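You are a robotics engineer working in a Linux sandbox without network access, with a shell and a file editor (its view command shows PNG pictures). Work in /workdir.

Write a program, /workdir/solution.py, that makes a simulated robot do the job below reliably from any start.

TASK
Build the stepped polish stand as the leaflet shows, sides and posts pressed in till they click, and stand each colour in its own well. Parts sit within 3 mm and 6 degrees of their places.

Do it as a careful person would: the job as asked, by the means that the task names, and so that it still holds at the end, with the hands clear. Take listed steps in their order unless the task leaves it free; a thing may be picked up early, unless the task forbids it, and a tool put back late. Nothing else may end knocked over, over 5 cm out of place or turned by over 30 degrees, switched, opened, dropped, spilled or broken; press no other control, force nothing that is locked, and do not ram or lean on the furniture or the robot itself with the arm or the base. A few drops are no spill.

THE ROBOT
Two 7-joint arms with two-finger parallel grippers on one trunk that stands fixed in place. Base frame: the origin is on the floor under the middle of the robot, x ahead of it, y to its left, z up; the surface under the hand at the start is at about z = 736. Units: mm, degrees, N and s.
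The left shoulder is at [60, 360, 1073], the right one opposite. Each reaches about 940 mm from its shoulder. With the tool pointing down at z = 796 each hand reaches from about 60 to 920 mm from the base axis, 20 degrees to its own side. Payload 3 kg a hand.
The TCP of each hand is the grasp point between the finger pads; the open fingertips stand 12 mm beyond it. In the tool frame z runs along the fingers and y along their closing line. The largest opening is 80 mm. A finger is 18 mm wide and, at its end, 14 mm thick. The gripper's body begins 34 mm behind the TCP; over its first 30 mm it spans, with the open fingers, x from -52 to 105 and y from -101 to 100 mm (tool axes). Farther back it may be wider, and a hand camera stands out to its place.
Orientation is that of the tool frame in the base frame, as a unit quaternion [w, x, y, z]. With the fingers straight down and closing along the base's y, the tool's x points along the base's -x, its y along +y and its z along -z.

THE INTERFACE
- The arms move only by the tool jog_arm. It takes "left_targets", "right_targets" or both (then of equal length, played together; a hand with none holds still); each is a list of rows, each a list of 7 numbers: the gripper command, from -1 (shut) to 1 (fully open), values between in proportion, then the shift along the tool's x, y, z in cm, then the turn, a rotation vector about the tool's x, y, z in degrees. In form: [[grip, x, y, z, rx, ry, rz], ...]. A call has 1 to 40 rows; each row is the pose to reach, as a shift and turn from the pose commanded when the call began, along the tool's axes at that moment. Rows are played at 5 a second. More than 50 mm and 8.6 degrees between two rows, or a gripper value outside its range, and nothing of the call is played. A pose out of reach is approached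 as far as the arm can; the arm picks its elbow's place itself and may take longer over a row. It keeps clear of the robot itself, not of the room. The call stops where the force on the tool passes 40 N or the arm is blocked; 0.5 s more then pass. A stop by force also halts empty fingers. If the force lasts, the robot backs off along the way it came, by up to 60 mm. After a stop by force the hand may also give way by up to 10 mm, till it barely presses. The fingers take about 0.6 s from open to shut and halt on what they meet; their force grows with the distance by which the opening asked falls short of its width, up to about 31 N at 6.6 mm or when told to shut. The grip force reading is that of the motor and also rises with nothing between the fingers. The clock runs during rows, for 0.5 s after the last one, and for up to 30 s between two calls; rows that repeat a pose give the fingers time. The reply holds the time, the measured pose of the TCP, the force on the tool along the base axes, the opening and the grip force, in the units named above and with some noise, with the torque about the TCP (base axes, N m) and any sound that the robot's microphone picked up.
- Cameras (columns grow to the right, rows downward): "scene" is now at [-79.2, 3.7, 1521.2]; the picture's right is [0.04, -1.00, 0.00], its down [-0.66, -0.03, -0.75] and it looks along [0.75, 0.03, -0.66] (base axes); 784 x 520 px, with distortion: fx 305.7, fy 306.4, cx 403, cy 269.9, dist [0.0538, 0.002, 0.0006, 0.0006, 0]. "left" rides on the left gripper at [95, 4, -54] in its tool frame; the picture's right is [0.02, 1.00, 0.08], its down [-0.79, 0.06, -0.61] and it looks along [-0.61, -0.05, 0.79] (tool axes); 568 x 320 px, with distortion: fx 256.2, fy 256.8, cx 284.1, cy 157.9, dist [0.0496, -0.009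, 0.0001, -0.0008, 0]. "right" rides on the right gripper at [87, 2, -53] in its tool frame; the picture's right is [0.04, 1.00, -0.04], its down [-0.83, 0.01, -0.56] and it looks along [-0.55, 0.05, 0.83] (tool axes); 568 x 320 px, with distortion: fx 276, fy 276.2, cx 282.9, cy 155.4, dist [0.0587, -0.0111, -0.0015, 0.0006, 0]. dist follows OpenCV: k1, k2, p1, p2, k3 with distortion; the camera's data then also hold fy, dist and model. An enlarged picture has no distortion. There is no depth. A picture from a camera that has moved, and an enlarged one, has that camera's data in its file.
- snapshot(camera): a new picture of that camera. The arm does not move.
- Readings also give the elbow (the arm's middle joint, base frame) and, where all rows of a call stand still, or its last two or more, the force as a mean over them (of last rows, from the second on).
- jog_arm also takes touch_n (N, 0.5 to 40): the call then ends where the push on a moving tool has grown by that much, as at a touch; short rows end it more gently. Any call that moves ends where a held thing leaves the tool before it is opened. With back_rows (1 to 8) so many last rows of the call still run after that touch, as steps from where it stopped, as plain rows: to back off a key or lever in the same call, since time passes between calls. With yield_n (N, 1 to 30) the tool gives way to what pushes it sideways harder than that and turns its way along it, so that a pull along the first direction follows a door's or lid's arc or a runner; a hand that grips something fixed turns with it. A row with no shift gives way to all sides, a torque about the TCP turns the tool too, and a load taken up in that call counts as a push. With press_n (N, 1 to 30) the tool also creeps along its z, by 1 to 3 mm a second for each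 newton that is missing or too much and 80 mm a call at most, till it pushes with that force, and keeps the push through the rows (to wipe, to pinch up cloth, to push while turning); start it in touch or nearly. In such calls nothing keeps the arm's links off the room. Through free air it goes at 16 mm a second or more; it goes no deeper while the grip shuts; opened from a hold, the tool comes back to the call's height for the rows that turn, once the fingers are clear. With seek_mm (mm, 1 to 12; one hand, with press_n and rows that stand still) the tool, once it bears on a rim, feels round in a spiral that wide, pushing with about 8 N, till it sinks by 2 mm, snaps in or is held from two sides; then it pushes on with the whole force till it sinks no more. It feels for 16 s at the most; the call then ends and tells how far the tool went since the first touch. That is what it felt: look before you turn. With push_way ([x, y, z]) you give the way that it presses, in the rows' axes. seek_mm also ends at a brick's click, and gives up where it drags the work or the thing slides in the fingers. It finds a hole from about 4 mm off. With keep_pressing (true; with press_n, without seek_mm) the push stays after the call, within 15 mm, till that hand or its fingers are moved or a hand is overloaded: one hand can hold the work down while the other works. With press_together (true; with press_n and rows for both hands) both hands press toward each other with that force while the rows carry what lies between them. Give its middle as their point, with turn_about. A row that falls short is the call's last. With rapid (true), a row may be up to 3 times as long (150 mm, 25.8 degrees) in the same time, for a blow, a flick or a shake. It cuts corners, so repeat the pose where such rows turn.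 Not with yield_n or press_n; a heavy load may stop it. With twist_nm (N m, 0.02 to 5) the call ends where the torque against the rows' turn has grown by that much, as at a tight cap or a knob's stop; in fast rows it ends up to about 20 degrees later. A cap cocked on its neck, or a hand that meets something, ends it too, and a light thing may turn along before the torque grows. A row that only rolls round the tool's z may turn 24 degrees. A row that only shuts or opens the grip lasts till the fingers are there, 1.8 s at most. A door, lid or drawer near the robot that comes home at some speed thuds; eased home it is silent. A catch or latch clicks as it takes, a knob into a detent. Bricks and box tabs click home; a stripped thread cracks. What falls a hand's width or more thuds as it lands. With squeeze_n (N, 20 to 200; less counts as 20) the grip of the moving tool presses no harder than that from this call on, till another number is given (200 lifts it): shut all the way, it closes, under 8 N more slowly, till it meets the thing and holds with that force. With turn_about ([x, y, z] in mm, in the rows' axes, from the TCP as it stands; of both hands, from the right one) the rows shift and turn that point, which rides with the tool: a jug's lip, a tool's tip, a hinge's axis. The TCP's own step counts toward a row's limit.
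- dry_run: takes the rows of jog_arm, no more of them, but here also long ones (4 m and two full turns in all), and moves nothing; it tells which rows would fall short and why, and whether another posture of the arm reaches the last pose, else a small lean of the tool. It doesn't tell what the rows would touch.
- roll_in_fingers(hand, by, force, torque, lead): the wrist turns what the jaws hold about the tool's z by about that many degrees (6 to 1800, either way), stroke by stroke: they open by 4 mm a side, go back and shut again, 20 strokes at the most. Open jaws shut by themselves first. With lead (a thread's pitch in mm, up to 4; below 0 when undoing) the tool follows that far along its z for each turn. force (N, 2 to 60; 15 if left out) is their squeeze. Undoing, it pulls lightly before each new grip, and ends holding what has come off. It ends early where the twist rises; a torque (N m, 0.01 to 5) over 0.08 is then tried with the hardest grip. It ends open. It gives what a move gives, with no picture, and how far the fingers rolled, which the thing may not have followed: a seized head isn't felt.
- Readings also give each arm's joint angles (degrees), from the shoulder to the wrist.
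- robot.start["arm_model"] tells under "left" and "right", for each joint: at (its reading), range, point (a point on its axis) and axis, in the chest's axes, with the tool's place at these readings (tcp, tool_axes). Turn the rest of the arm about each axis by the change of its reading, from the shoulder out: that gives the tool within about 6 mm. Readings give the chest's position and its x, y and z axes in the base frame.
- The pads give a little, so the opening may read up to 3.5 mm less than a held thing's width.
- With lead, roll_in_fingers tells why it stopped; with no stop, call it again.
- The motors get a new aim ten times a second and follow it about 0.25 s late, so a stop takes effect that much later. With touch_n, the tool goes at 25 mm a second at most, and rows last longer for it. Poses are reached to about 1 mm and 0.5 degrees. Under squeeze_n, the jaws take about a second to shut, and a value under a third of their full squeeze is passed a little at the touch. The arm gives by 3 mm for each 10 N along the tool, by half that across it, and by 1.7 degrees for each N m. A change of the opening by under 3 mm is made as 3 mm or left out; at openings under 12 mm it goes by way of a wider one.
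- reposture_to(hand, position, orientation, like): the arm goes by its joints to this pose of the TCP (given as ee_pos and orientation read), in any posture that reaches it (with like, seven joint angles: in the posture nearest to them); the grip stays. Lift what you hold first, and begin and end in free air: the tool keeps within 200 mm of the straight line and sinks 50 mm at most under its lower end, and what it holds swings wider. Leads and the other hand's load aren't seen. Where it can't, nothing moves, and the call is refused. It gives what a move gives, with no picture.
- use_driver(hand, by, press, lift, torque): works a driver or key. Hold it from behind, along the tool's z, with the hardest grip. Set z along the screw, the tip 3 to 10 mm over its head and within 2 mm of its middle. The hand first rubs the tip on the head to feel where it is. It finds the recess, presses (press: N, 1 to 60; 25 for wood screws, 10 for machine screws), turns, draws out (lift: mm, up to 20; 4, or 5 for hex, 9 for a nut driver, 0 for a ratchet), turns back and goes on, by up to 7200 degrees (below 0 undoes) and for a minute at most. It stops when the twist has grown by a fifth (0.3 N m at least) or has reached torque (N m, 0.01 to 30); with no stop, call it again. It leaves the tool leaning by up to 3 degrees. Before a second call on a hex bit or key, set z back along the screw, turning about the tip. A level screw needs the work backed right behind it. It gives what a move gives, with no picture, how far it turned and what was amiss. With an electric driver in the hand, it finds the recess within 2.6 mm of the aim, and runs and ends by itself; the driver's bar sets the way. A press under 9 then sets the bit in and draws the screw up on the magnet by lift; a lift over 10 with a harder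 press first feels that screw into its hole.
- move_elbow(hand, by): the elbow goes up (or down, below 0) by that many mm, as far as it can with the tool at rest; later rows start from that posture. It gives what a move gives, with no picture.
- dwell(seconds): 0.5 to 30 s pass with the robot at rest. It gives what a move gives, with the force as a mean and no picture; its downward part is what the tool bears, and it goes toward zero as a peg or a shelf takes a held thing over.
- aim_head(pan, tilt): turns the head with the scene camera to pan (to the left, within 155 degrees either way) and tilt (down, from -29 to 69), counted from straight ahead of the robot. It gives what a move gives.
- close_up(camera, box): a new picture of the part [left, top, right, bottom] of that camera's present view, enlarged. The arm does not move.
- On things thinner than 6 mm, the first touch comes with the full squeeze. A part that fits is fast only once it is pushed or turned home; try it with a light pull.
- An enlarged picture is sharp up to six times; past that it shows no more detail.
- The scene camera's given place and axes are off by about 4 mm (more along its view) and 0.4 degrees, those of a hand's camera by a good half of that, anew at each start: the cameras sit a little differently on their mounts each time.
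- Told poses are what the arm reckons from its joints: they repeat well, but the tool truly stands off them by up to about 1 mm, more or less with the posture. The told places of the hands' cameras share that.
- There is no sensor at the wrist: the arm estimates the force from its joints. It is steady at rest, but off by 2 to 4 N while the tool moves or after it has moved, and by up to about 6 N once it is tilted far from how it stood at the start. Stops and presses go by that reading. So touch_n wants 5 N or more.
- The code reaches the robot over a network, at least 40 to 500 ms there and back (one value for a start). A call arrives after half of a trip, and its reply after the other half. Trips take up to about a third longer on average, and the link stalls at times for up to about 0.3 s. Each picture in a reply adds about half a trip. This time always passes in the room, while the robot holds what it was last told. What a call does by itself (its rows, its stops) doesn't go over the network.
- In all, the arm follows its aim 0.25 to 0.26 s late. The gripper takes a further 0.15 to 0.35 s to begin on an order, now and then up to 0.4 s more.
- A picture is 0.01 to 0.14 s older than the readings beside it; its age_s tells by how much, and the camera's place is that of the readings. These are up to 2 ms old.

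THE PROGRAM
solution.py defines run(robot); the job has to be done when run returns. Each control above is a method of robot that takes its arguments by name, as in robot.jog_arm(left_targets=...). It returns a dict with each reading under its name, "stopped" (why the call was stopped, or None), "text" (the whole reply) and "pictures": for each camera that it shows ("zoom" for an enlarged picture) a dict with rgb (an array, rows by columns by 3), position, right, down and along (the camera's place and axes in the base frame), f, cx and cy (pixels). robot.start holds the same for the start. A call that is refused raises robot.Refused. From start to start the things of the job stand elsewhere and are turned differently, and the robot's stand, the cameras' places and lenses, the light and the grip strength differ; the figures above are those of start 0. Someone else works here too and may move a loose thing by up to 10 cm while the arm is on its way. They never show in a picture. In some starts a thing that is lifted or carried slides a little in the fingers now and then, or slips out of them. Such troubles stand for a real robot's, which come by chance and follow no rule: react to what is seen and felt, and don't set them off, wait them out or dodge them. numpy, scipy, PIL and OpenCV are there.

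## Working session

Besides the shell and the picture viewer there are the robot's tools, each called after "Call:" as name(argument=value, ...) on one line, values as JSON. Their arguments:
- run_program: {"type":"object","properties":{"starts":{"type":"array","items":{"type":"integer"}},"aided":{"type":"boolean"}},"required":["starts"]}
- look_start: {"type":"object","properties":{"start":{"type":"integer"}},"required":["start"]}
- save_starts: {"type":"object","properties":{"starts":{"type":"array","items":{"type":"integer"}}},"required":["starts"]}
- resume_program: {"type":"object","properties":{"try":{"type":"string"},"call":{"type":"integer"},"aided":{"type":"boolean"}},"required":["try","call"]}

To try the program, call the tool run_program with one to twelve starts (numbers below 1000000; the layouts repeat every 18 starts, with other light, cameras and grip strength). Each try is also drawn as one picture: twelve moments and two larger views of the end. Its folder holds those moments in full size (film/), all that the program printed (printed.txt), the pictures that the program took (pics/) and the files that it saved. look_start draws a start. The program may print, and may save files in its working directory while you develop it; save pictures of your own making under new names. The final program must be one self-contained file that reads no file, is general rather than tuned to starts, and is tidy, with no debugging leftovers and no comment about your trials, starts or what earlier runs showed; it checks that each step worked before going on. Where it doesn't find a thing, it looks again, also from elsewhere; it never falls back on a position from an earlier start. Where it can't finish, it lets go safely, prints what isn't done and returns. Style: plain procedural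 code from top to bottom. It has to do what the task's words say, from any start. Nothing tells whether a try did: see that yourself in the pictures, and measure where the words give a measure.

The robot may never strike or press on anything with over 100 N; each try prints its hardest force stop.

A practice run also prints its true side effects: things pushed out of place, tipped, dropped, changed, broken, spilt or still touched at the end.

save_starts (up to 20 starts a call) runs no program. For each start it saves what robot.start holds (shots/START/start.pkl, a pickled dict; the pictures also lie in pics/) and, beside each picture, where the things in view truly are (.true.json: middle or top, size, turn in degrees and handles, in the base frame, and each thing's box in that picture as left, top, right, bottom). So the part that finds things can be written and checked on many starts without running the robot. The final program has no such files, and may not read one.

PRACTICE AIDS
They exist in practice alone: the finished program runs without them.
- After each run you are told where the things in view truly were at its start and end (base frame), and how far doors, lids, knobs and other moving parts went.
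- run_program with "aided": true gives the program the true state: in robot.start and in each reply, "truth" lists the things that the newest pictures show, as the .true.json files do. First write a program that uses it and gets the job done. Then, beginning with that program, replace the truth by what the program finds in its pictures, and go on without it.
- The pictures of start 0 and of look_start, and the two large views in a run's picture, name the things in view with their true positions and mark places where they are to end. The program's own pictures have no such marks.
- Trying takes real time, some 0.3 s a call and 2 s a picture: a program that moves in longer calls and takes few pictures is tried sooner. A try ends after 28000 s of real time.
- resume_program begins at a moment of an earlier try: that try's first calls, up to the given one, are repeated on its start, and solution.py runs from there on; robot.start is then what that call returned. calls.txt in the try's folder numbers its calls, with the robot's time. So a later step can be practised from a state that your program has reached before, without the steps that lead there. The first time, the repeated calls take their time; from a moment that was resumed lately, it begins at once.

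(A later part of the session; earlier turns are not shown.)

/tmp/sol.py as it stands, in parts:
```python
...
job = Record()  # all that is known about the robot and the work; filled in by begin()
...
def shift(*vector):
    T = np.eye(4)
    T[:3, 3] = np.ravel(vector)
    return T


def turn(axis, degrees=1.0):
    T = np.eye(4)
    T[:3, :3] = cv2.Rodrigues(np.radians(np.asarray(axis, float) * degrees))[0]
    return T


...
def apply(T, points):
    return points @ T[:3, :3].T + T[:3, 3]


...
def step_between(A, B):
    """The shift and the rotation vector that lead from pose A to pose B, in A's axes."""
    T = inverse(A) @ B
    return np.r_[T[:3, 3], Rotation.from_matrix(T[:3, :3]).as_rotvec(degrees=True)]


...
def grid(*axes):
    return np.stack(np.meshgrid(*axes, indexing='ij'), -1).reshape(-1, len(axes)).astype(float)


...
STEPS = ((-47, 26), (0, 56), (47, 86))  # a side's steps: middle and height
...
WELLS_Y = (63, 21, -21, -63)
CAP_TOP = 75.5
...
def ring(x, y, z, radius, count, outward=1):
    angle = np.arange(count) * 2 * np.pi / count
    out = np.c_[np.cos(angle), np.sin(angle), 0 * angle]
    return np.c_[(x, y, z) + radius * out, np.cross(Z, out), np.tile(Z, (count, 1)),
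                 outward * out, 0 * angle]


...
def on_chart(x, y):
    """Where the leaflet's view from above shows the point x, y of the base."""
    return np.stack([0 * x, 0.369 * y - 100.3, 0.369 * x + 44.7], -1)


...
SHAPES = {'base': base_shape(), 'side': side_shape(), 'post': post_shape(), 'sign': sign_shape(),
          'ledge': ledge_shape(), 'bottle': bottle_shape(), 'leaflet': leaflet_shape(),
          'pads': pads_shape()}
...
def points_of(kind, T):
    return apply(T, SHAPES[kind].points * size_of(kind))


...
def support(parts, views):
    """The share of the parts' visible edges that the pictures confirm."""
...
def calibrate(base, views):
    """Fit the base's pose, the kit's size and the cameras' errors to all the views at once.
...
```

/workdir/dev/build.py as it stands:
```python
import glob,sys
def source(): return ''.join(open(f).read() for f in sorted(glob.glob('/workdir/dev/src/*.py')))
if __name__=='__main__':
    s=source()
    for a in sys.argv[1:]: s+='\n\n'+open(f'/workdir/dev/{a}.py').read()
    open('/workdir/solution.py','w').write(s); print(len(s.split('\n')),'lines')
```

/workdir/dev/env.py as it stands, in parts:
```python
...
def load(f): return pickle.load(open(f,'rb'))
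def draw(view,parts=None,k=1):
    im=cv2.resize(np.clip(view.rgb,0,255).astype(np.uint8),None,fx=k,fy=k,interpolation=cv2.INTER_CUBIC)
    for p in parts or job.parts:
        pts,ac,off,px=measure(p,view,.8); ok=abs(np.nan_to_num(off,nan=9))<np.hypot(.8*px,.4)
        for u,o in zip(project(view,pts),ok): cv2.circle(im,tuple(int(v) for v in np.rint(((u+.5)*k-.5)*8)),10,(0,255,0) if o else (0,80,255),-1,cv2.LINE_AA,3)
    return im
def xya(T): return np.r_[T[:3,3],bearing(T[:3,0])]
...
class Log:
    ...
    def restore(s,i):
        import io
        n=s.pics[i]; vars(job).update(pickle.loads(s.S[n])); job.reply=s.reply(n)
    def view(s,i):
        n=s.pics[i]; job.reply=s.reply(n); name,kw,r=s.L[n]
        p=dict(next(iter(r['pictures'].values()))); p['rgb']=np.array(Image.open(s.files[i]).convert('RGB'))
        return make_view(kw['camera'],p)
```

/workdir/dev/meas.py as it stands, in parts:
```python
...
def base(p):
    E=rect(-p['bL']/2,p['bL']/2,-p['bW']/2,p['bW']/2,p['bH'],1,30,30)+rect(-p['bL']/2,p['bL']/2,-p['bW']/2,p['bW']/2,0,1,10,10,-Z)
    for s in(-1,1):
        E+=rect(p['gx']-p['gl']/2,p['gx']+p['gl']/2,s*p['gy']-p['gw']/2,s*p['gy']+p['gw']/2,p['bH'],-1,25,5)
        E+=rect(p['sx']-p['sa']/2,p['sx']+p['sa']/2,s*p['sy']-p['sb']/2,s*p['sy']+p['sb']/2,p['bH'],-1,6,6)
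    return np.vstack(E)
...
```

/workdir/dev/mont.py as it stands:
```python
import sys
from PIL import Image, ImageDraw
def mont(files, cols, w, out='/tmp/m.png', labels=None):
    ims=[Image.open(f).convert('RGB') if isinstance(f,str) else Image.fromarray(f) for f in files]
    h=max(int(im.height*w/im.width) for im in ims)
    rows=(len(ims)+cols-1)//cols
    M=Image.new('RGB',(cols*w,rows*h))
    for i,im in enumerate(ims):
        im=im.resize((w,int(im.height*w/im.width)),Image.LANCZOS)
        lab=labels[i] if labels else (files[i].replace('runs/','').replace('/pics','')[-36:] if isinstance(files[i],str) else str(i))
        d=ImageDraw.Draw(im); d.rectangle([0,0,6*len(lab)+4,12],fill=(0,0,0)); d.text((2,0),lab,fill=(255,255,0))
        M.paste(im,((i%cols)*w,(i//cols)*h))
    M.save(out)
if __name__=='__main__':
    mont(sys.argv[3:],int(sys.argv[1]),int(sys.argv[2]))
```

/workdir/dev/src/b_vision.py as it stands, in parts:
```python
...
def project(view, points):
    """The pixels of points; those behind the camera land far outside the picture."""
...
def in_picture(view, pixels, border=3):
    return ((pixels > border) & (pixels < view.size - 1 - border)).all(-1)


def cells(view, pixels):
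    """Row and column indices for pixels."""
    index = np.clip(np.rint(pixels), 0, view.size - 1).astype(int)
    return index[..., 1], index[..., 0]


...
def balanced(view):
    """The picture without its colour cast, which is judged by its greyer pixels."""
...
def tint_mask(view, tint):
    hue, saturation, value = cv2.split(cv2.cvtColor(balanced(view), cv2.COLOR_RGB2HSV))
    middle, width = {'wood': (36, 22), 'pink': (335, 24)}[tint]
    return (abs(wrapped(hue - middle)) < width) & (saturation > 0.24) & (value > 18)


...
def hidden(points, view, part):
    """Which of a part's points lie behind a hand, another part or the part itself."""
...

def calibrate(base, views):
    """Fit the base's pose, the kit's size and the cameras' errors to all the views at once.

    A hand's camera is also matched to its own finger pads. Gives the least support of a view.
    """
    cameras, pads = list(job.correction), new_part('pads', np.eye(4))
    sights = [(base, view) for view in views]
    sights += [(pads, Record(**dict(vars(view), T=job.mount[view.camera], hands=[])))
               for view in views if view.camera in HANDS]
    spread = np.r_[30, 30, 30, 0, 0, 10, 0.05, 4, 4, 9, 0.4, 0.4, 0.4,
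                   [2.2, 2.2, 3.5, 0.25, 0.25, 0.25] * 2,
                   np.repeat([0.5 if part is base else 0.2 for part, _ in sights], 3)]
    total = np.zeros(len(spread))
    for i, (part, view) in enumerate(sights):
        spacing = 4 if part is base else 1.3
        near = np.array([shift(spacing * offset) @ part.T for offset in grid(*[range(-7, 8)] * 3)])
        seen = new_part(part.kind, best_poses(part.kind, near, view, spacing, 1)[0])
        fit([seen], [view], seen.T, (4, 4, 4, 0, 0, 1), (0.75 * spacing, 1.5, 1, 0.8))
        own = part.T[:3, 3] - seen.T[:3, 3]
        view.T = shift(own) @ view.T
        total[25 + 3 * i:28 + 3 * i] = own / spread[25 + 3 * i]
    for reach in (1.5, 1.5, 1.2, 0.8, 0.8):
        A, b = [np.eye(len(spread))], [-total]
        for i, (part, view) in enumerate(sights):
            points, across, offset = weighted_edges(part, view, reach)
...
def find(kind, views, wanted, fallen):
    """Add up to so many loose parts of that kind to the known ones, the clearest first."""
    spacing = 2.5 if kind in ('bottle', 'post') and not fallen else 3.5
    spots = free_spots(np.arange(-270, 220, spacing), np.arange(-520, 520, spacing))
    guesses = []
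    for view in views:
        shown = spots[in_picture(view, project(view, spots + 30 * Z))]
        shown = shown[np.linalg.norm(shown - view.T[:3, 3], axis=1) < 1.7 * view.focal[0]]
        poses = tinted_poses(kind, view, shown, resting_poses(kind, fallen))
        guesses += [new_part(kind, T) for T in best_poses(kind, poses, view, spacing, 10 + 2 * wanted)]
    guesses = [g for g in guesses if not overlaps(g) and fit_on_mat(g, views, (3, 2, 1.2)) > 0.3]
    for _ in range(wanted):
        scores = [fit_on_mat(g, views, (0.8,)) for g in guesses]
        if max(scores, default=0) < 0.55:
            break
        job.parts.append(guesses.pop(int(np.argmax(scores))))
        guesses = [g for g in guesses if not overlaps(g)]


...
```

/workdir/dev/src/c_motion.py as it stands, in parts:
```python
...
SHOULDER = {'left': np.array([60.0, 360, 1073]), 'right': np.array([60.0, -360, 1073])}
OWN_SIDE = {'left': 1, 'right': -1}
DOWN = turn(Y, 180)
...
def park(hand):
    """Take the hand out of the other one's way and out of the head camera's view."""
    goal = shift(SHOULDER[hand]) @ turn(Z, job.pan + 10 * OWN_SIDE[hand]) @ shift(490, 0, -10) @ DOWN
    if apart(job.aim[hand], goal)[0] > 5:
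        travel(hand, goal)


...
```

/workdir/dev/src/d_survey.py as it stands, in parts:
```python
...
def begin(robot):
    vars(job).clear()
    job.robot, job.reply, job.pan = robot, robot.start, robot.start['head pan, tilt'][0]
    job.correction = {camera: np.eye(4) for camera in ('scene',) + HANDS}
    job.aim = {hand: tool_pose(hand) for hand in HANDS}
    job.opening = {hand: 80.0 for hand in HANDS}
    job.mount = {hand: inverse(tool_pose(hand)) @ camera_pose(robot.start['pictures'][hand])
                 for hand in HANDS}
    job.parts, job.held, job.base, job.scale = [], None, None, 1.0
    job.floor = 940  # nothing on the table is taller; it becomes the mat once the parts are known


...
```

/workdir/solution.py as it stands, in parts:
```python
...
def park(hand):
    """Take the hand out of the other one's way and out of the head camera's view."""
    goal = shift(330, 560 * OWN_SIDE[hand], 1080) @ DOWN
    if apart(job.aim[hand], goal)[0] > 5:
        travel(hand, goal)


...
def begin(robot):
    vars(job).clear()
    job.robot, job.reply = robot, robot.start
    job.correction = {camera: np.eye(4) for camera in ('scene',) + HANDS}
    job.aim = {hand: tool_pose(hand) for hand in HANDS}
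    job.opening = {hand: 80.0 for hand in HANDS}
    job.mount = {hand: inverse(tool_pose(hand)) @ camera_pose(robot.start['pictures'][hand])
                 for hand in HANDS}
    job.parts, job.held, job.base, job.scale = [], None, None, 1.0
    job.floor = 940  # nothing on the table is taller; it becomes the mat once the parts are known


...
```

View /workdir/runs/015_start8/film.png

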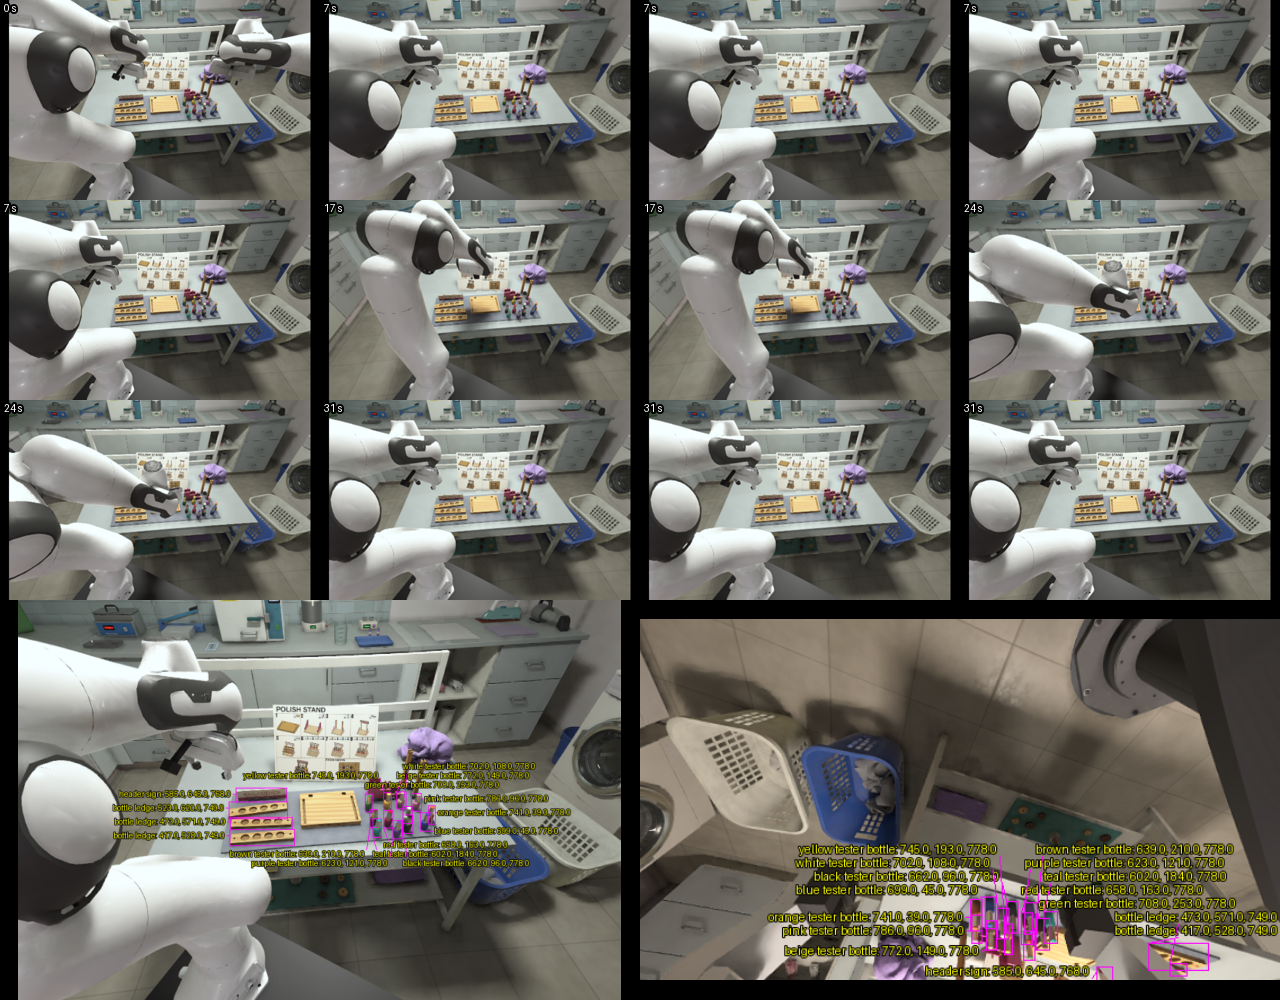

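```bash
cd /workdir/dev
python3 - <<'E'
s=open('src/c_motion.py').read()
s=s.replace("""    goal = shift(330, 560 * OWN_SIDE[hand], 1080) @ DOWN
""","""    goal = shift(SHOULDER[hand]) @ turn(Z, job.pan + 10 * OWN_SIDE[hand]) @ shift(490, 0, -10) @ DOWN
""")
open('src/c_motion.py','w').write(s)
s=open('src/d_survey.py').read()
s=s.replace("job.robot, job.reply = robot, robot.start\n","job.robot, job.reply, job.pan = robot, robot.start, robot.start['head pan, tilt'][0]\n")
open('src/d_survey.py','w').write(s)
E
cat > t8.py <<'E'
from env import *
G=Log('015_start6'); begin(G); G.restore(3)
V=[G.view(i) for i in [1,3,4,5,6]]; print(xya(job.base.T),job.scale)
ims=[draw(v,[job.base]) for v in V[1:]]
print(calibrate(job.base,V),[support([job.base],[v]) for v in V],xya(job.base.T),job.scale)
ims+=[draw(v,[job.base]) for v in V[1:]]
G=Log('015_start11'); begin(G); G.restore(13)
ims+=[draw(G.view(i)) for i in (7,11,10,13)]
mont(ims,4,480)
E
python3 t8.py
```

```text
[ 702.15 -135.5   745.    -12.6 ] 0.9500000000000001
0.6194029850746269 [np.float64(0.9850746268656716), np.float64(0.6305970149253731), np.float64(0.9365671641791045), np.float64(0.6194029850746269), np.float64(0.9701492537313433)] [ 730.98 -148.18  744.08  -12.83] 0.9517706570287615
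```

View /tmp/m.png

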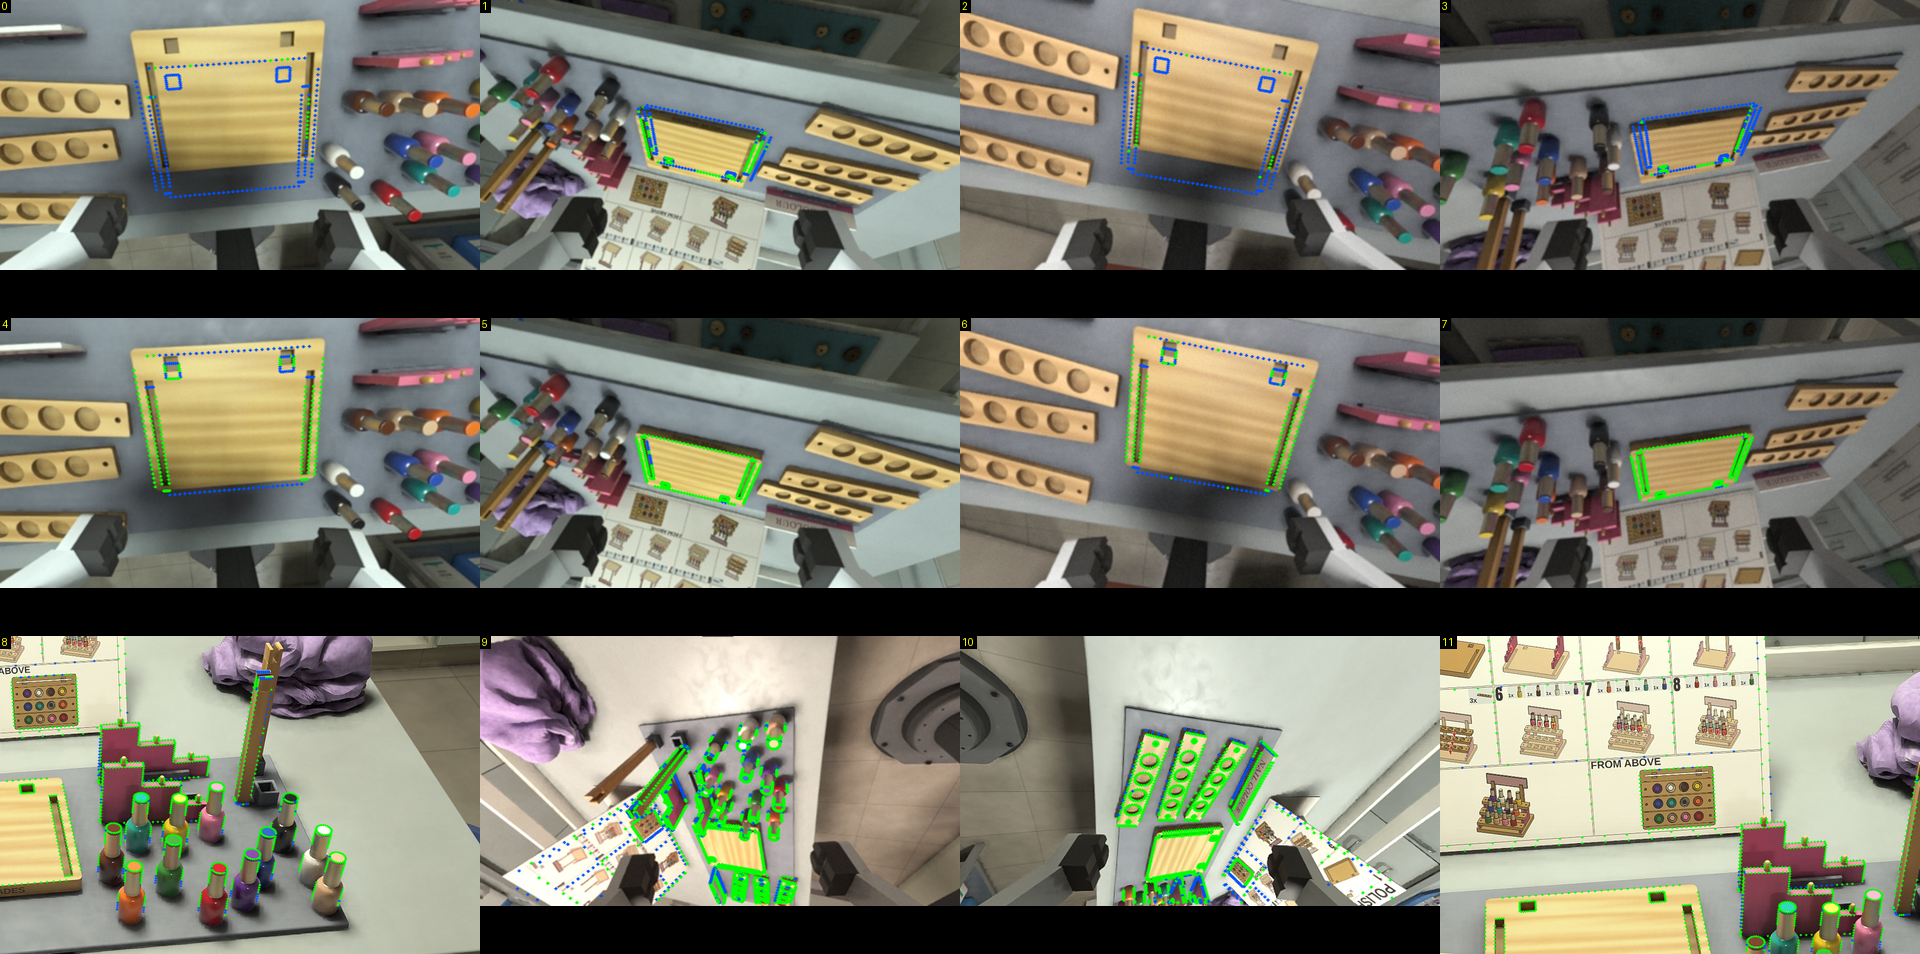

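```bash
cd /workdir/dev && python3 - <<'E'
s=open('src/b_vision.py').read()
s=s.replace("""        spacing = 4 if part is base else 1.3
        near = np.array([shift(spacing * offset) @ part.T for offset in grid(*[range(-7, 8)] * 3)])
""","""        spacing, spans = (5, (75, 75, 25)) if part is base else (1.3, (9, 9, 9))
        near = shifted(part.T, spans, spacing)
""").replace("spread = np.r_[30, 30, 30, 0, 0, 10, 0.05, 4, 4, 9, 0.4, 0.4, 0.4,","spread = np.r_[50, 50, 30, 0, 0, 10, 0.05, 4, 4, 9, 0.6, 0.6, 0.6,")
s=s.replace('''def calibrate(''','''def shifted(T, spans, spacing):
    """The pose, shifted to all points of a grid that spans so far along its own axes."""
    offsets = grid(*(np.arange(-span, span + 0.1, spacing) for span in spans))
    poses = np.tile(T, (len(offsets), 1, 1))
    poses[:, :3, 3] = apply(T, offsets)
    return poses


def calibrate(''')
open('src/b_vision.py','w').write(s)
E
cat > t8.py <<'E'
from env import *
G=Log('015_start6'); begin(G); G.restore(3)
V=[G.view(i) for i in [1,3,4,5,6]]; t=time.time()
print(calibrate(job.base,V),xya(job.base.T),job.scale,step_between(np.eye(4),job.correction['scene']),time.time()-t)
for st in (0,1,2,3,5,7,9,10,11,12):
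    G=Log(f'015_start{st}'); begin(G); G.restore(13); print(st,step_between(np.eye(4),job.correction['scene']),round(job.scale,3),end=' ')
    for i in (7,11):
        v=G.view(i); H=cv2.cvtColor(balanced(v),cv2.COLOR_RGB2HSV)
        for k in ('post','side'):
            p=[p for p in job.parts if p.kind==k][0]
            print(k,np.median(H[cells(v,project(v,apply(p.T,SHAPES[k].core*job.scale)))],0)[:2],end=' ')
    print()
G=Log('015_start11'); begin(G); G.restore(13); v=G.view(11)
mont([np.uint8(tint_mask(v,'wood')[...,None]*v.rgb)],1,800)
E
python3 t8.py
```

```text
0.9253731343283582 [ 737.45 -149.68  739.7   -12.91] 0.9659846092042674 [ 2.44 -5.2  -0.46  0.79  0.3  -0.  ] 2.5489282608032227
0 [-0.6  -0.94  3.85 -0.17  0.18 -0.15] 0.93 post [29.3   0.53] side [345.88   0.53] post [28.79  0.47] side [343.61   0.42] 
1 [ 0.94 -5.3  -0.72  0.27  0.04 -0.06] 0.969 post [23.82  0.56] side [334.23   0.56] post [25.64  0.56] side [337.29   0.5 ] 
2 [  0.1   -2.25 -11.48   0.16  -0.04   0.42] 0.948 post [28.62  0.53] side [340.15   0.51] post [27.73  0.51] side [337.63   0.42] 
3 [-0.3  -3.89 -0.6   0.11  0.11 -0.02] 0.998 post [29.74  0.54] side [338.69   0.49] post [31.56  0.57] side [341.58   0.46] 
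5 [ 0.5  -0.75  4.6  -0.33  0.08 -0.22] 0.976 post [32.48  0.57] side [344.98   0.54] post [30.79  0.6 ] side [342.01   0.52] 
7 [ 2.9   0.68 -2.11 -0.07  0.15  0.08] 0.96 post [26.1   0.47] side [339.57   0.51] post [27.37  0.55] side [341.4    0.46] 
9 [-1.95 -2.97  3.77  0.11 -0.04 -0.14] 0.957 post [30.49  0.53] side [341.48   0.5 ] post [32.09  0.58] side [347.15   0.46] 
10 [-0.05 -2.21 -6.48  0.56 -0.23 -0.28] 0.989 post [33.31  0.59] side [337.98   0.5 ] post [29.72  0.57] side [332.53   0.48] 
11 [-0.02 -2.4   1.29  0.09  0.23 -0.13] 0.987 post [28.62  0.52] side [341.95   0.53] post [26.53  0.53] side [337.31   0.46] 
12 [ 1.87 -2.26 -2.9  -0.26  0.13  0.1 ] 0.94 post [29.49  0.52] side [341.74   0.46] post [31.3   0.58] side [343.78   0.46] 
```

View /tmp/m.png

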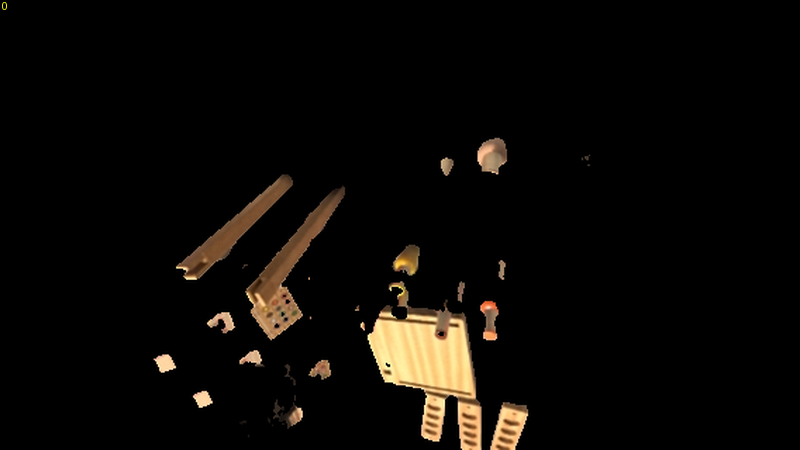

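```bash
cd /workdir/dev && sed -i 's/< 1.7 \* view.focal\[0\]/< 2.3 * view.focal[0]/' src/b_vision.py && cat > t9.py <<'E'
from env import *
import json
def disc(r): return np.vstack([ring(0,0,0,q*r,10)[:,:3] for q in (.3,.65,1)])
def samp(view,part,pts):
    ok=in_picture(view,project(view,pts))&~hidden(pts,view,part)
    return np.median(view.image[cells(view,project(view,pts[ok]))],0) if ok.mean()>.3 else np.full(3,np.nan)
D={}
rows=[]
for st in (0,1,2,3,5,7,9,10,11,12,13,14,15,16,17):
    if st<13:
        G=Log(f'015_start{st}'); begin(G); G.restore(13); tile,page=G.view(7),G.view(12)
        if st==11:
            V=[G.view(i) for i in (7,8,9,10,11)]; find('post',V,1,False); print([support([p],V) for p in job.parts if p.kind=='post'])
        pickle.dump({k:v for k,v in vars(job).items() if k!='robot'},open(f'/tmp/job{st}.pkl','wb'))
    else:
        G=Log(f'014_start{st}'); vars(job).update(load(f'/tmp/job{st}.pkl')); tile,page=G.view(9),G.view(2)
    tr=[t for t in json.load(open(f'/workdir/shots/{st}/pics/000_scene.true.json'))['things'] if 'tester' in t['name']]
    L=[p for p in job.parts if p.kind=='leaflet'][0]; B=[p for p in job.parts if p.kind=='bottle']
    near=[min(tr,key=lambda t:np.hypot(*(np.array(t['centre'][:2])-p.T[:2,3]))) for p in B]
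    names=[t['name'].split()[0] if np.hypot(*(np.array(t['centre'][:2])-p.T[:2,3]))<5 else '?' for t,p in zip(near,B)]
    o=np.argsort(names); B=[B[i] for i in o]; names=[names[i] for i in o]
    cap=np.array([samp(tile,p,apply(p.T,(disc(6)+CAP_TOP*Z)*job.scale)) for p in B])
    body=np.array([samp(tile,p,apply(p.T,(disc(7)+24*Z)*job.scale)) for p in B])
    def ch(d): return np.array([samp(page,L,apply(L.T,on_chart(x-14+d[:,0],y+d[:,1]))) for x,_ in STEPS[::-1] for y in WELLS_Y])
    D[st]=(names,cap,body,ch(disc(5)),ch(ring(0,0,0,11.5,30)[:,:3]),ch(disc(11)))
    rows.append(np.concatenate([cap,body,*D[st][3:]]))
    if '?' in names: print(st,names)
pickle.dump(D,open('/tmp/col.pkl','wb'))
mont([cv2.resize(np.uint8(np.nan_to_num(rows)),None,fx=24,fy=24,interpolation=cv2.INTER_NEAREST)],1,1440)
E
python3 t9.py; mkdir -p jobs; cp /tmp/job*.pkl jobs/
```

```text
[np.float64(0.7052238805970149), np.float64(0.5610859728506787)]
```

View /tmp/m.png

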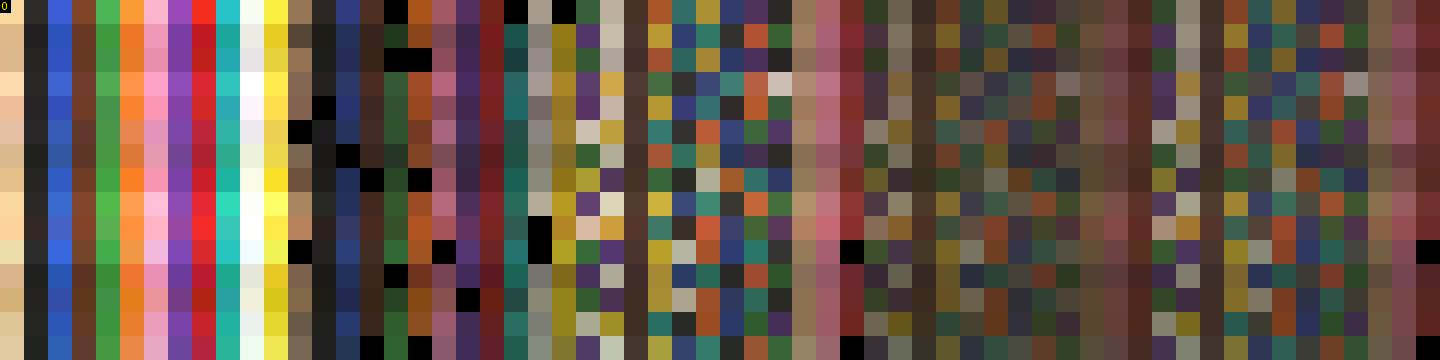

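```bash
cd /workdir/dev && cat > t10.py <<'E'
from env import *
D=load('/tmp/col.pkl')
def feat(c):
    f=np.log(c+12); f=f-np.nanmean(f,0); b=f.mean(1,keepdims=True); f=f-b
    return np.c_[f/np.nanstd(f),b/np.nanstd(b)]
for st,(names,cap,body,c1,c2,c3) in D.items():
    C=np.nan_to_num(((feat(c1)[:,None]-feat(cap))**2).sum(-1)); r,c=linear_sum_assignment(C); best=C[r,c].sum()
    alt=[]
    for i,j in zip(r,c):
        E=C.copy(); E[i,j]=1e3; a,b=linear_sum_assignment(E); alt.append(E[a,b].sum())
    print(st,round(best,2),round(min(alt)-best,2),names[c[np.argmin(alt)]],' '.join(names[j][:3] for j in c))
ims=[]
for st in (1,2,12):
    G=Log(f'015_start{st}'); vars(job).update(load(f'jobs/job{st}.pkl'))
    for i in (11,7):
        v=G.view(i); P=[p for p in job.parts if p.kind=='post']; u=project(v,np.vstack([points_of('post',p.T) for p in P])); k=5
        c=(u.min(0)+u.max(0))/2; a=np.maximum(c-110,0).astype(int)*k
        ims.append(draw(v,P,k)[a[1]:a[1]+220*k,a[0]:a[0]+220*k])
mont(ims[::2]+ims[1::2],3,620)
E
python3 t10.py
```

```text
0 3.44 1.09 beige gre whi bro ora tea yel blu pur bla bei pin red
1 2.72 1.42 beige pur whi bro yel blu tea bla ora gre bei pin red
2 2.77 1.38 beige gre whi bro ora tea yel blu pur bla bei pin red
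3 2.81 1.51 beige pur yel bro gre bla blu tea ora whi bei pin red
5 2.4 1.22 beige pur whi bro yel blu tea bla ora gre bei pin red
7 3.01 1.49 beige whi yel bro tea bla ora blu gre pur bei pin red
9 3.57 1.51 beige gre whi bro ora tea yel blu pur bla bei pin red
10 2.51 1.24 beige yel pur bro gre bla whi ora tea blu bei pin red
11 4.81 1.28 beige pur whi bro yel blu tea bla ora gre bei pin red
12 3.91 1.34 beige whi yel bro tea bla ora blu gre pur bei pin red
13 4.53 1.43 beige gre pur bro yel whi ora blu tea bla bei pin red
14 1.96 1.46 beige pur whi bro yel blu tea bla ora gre bei pin red
15 3.13 1.23 beige gre pur bro yel whi ora blu tea bla bei pin red
16 2.23 1.33 beige whi yel bro tea bla ora blu gre pur bei pin red
17 2.74 1.42 beige pur whi bro yel blu tea bla ora gre bei pin red
```

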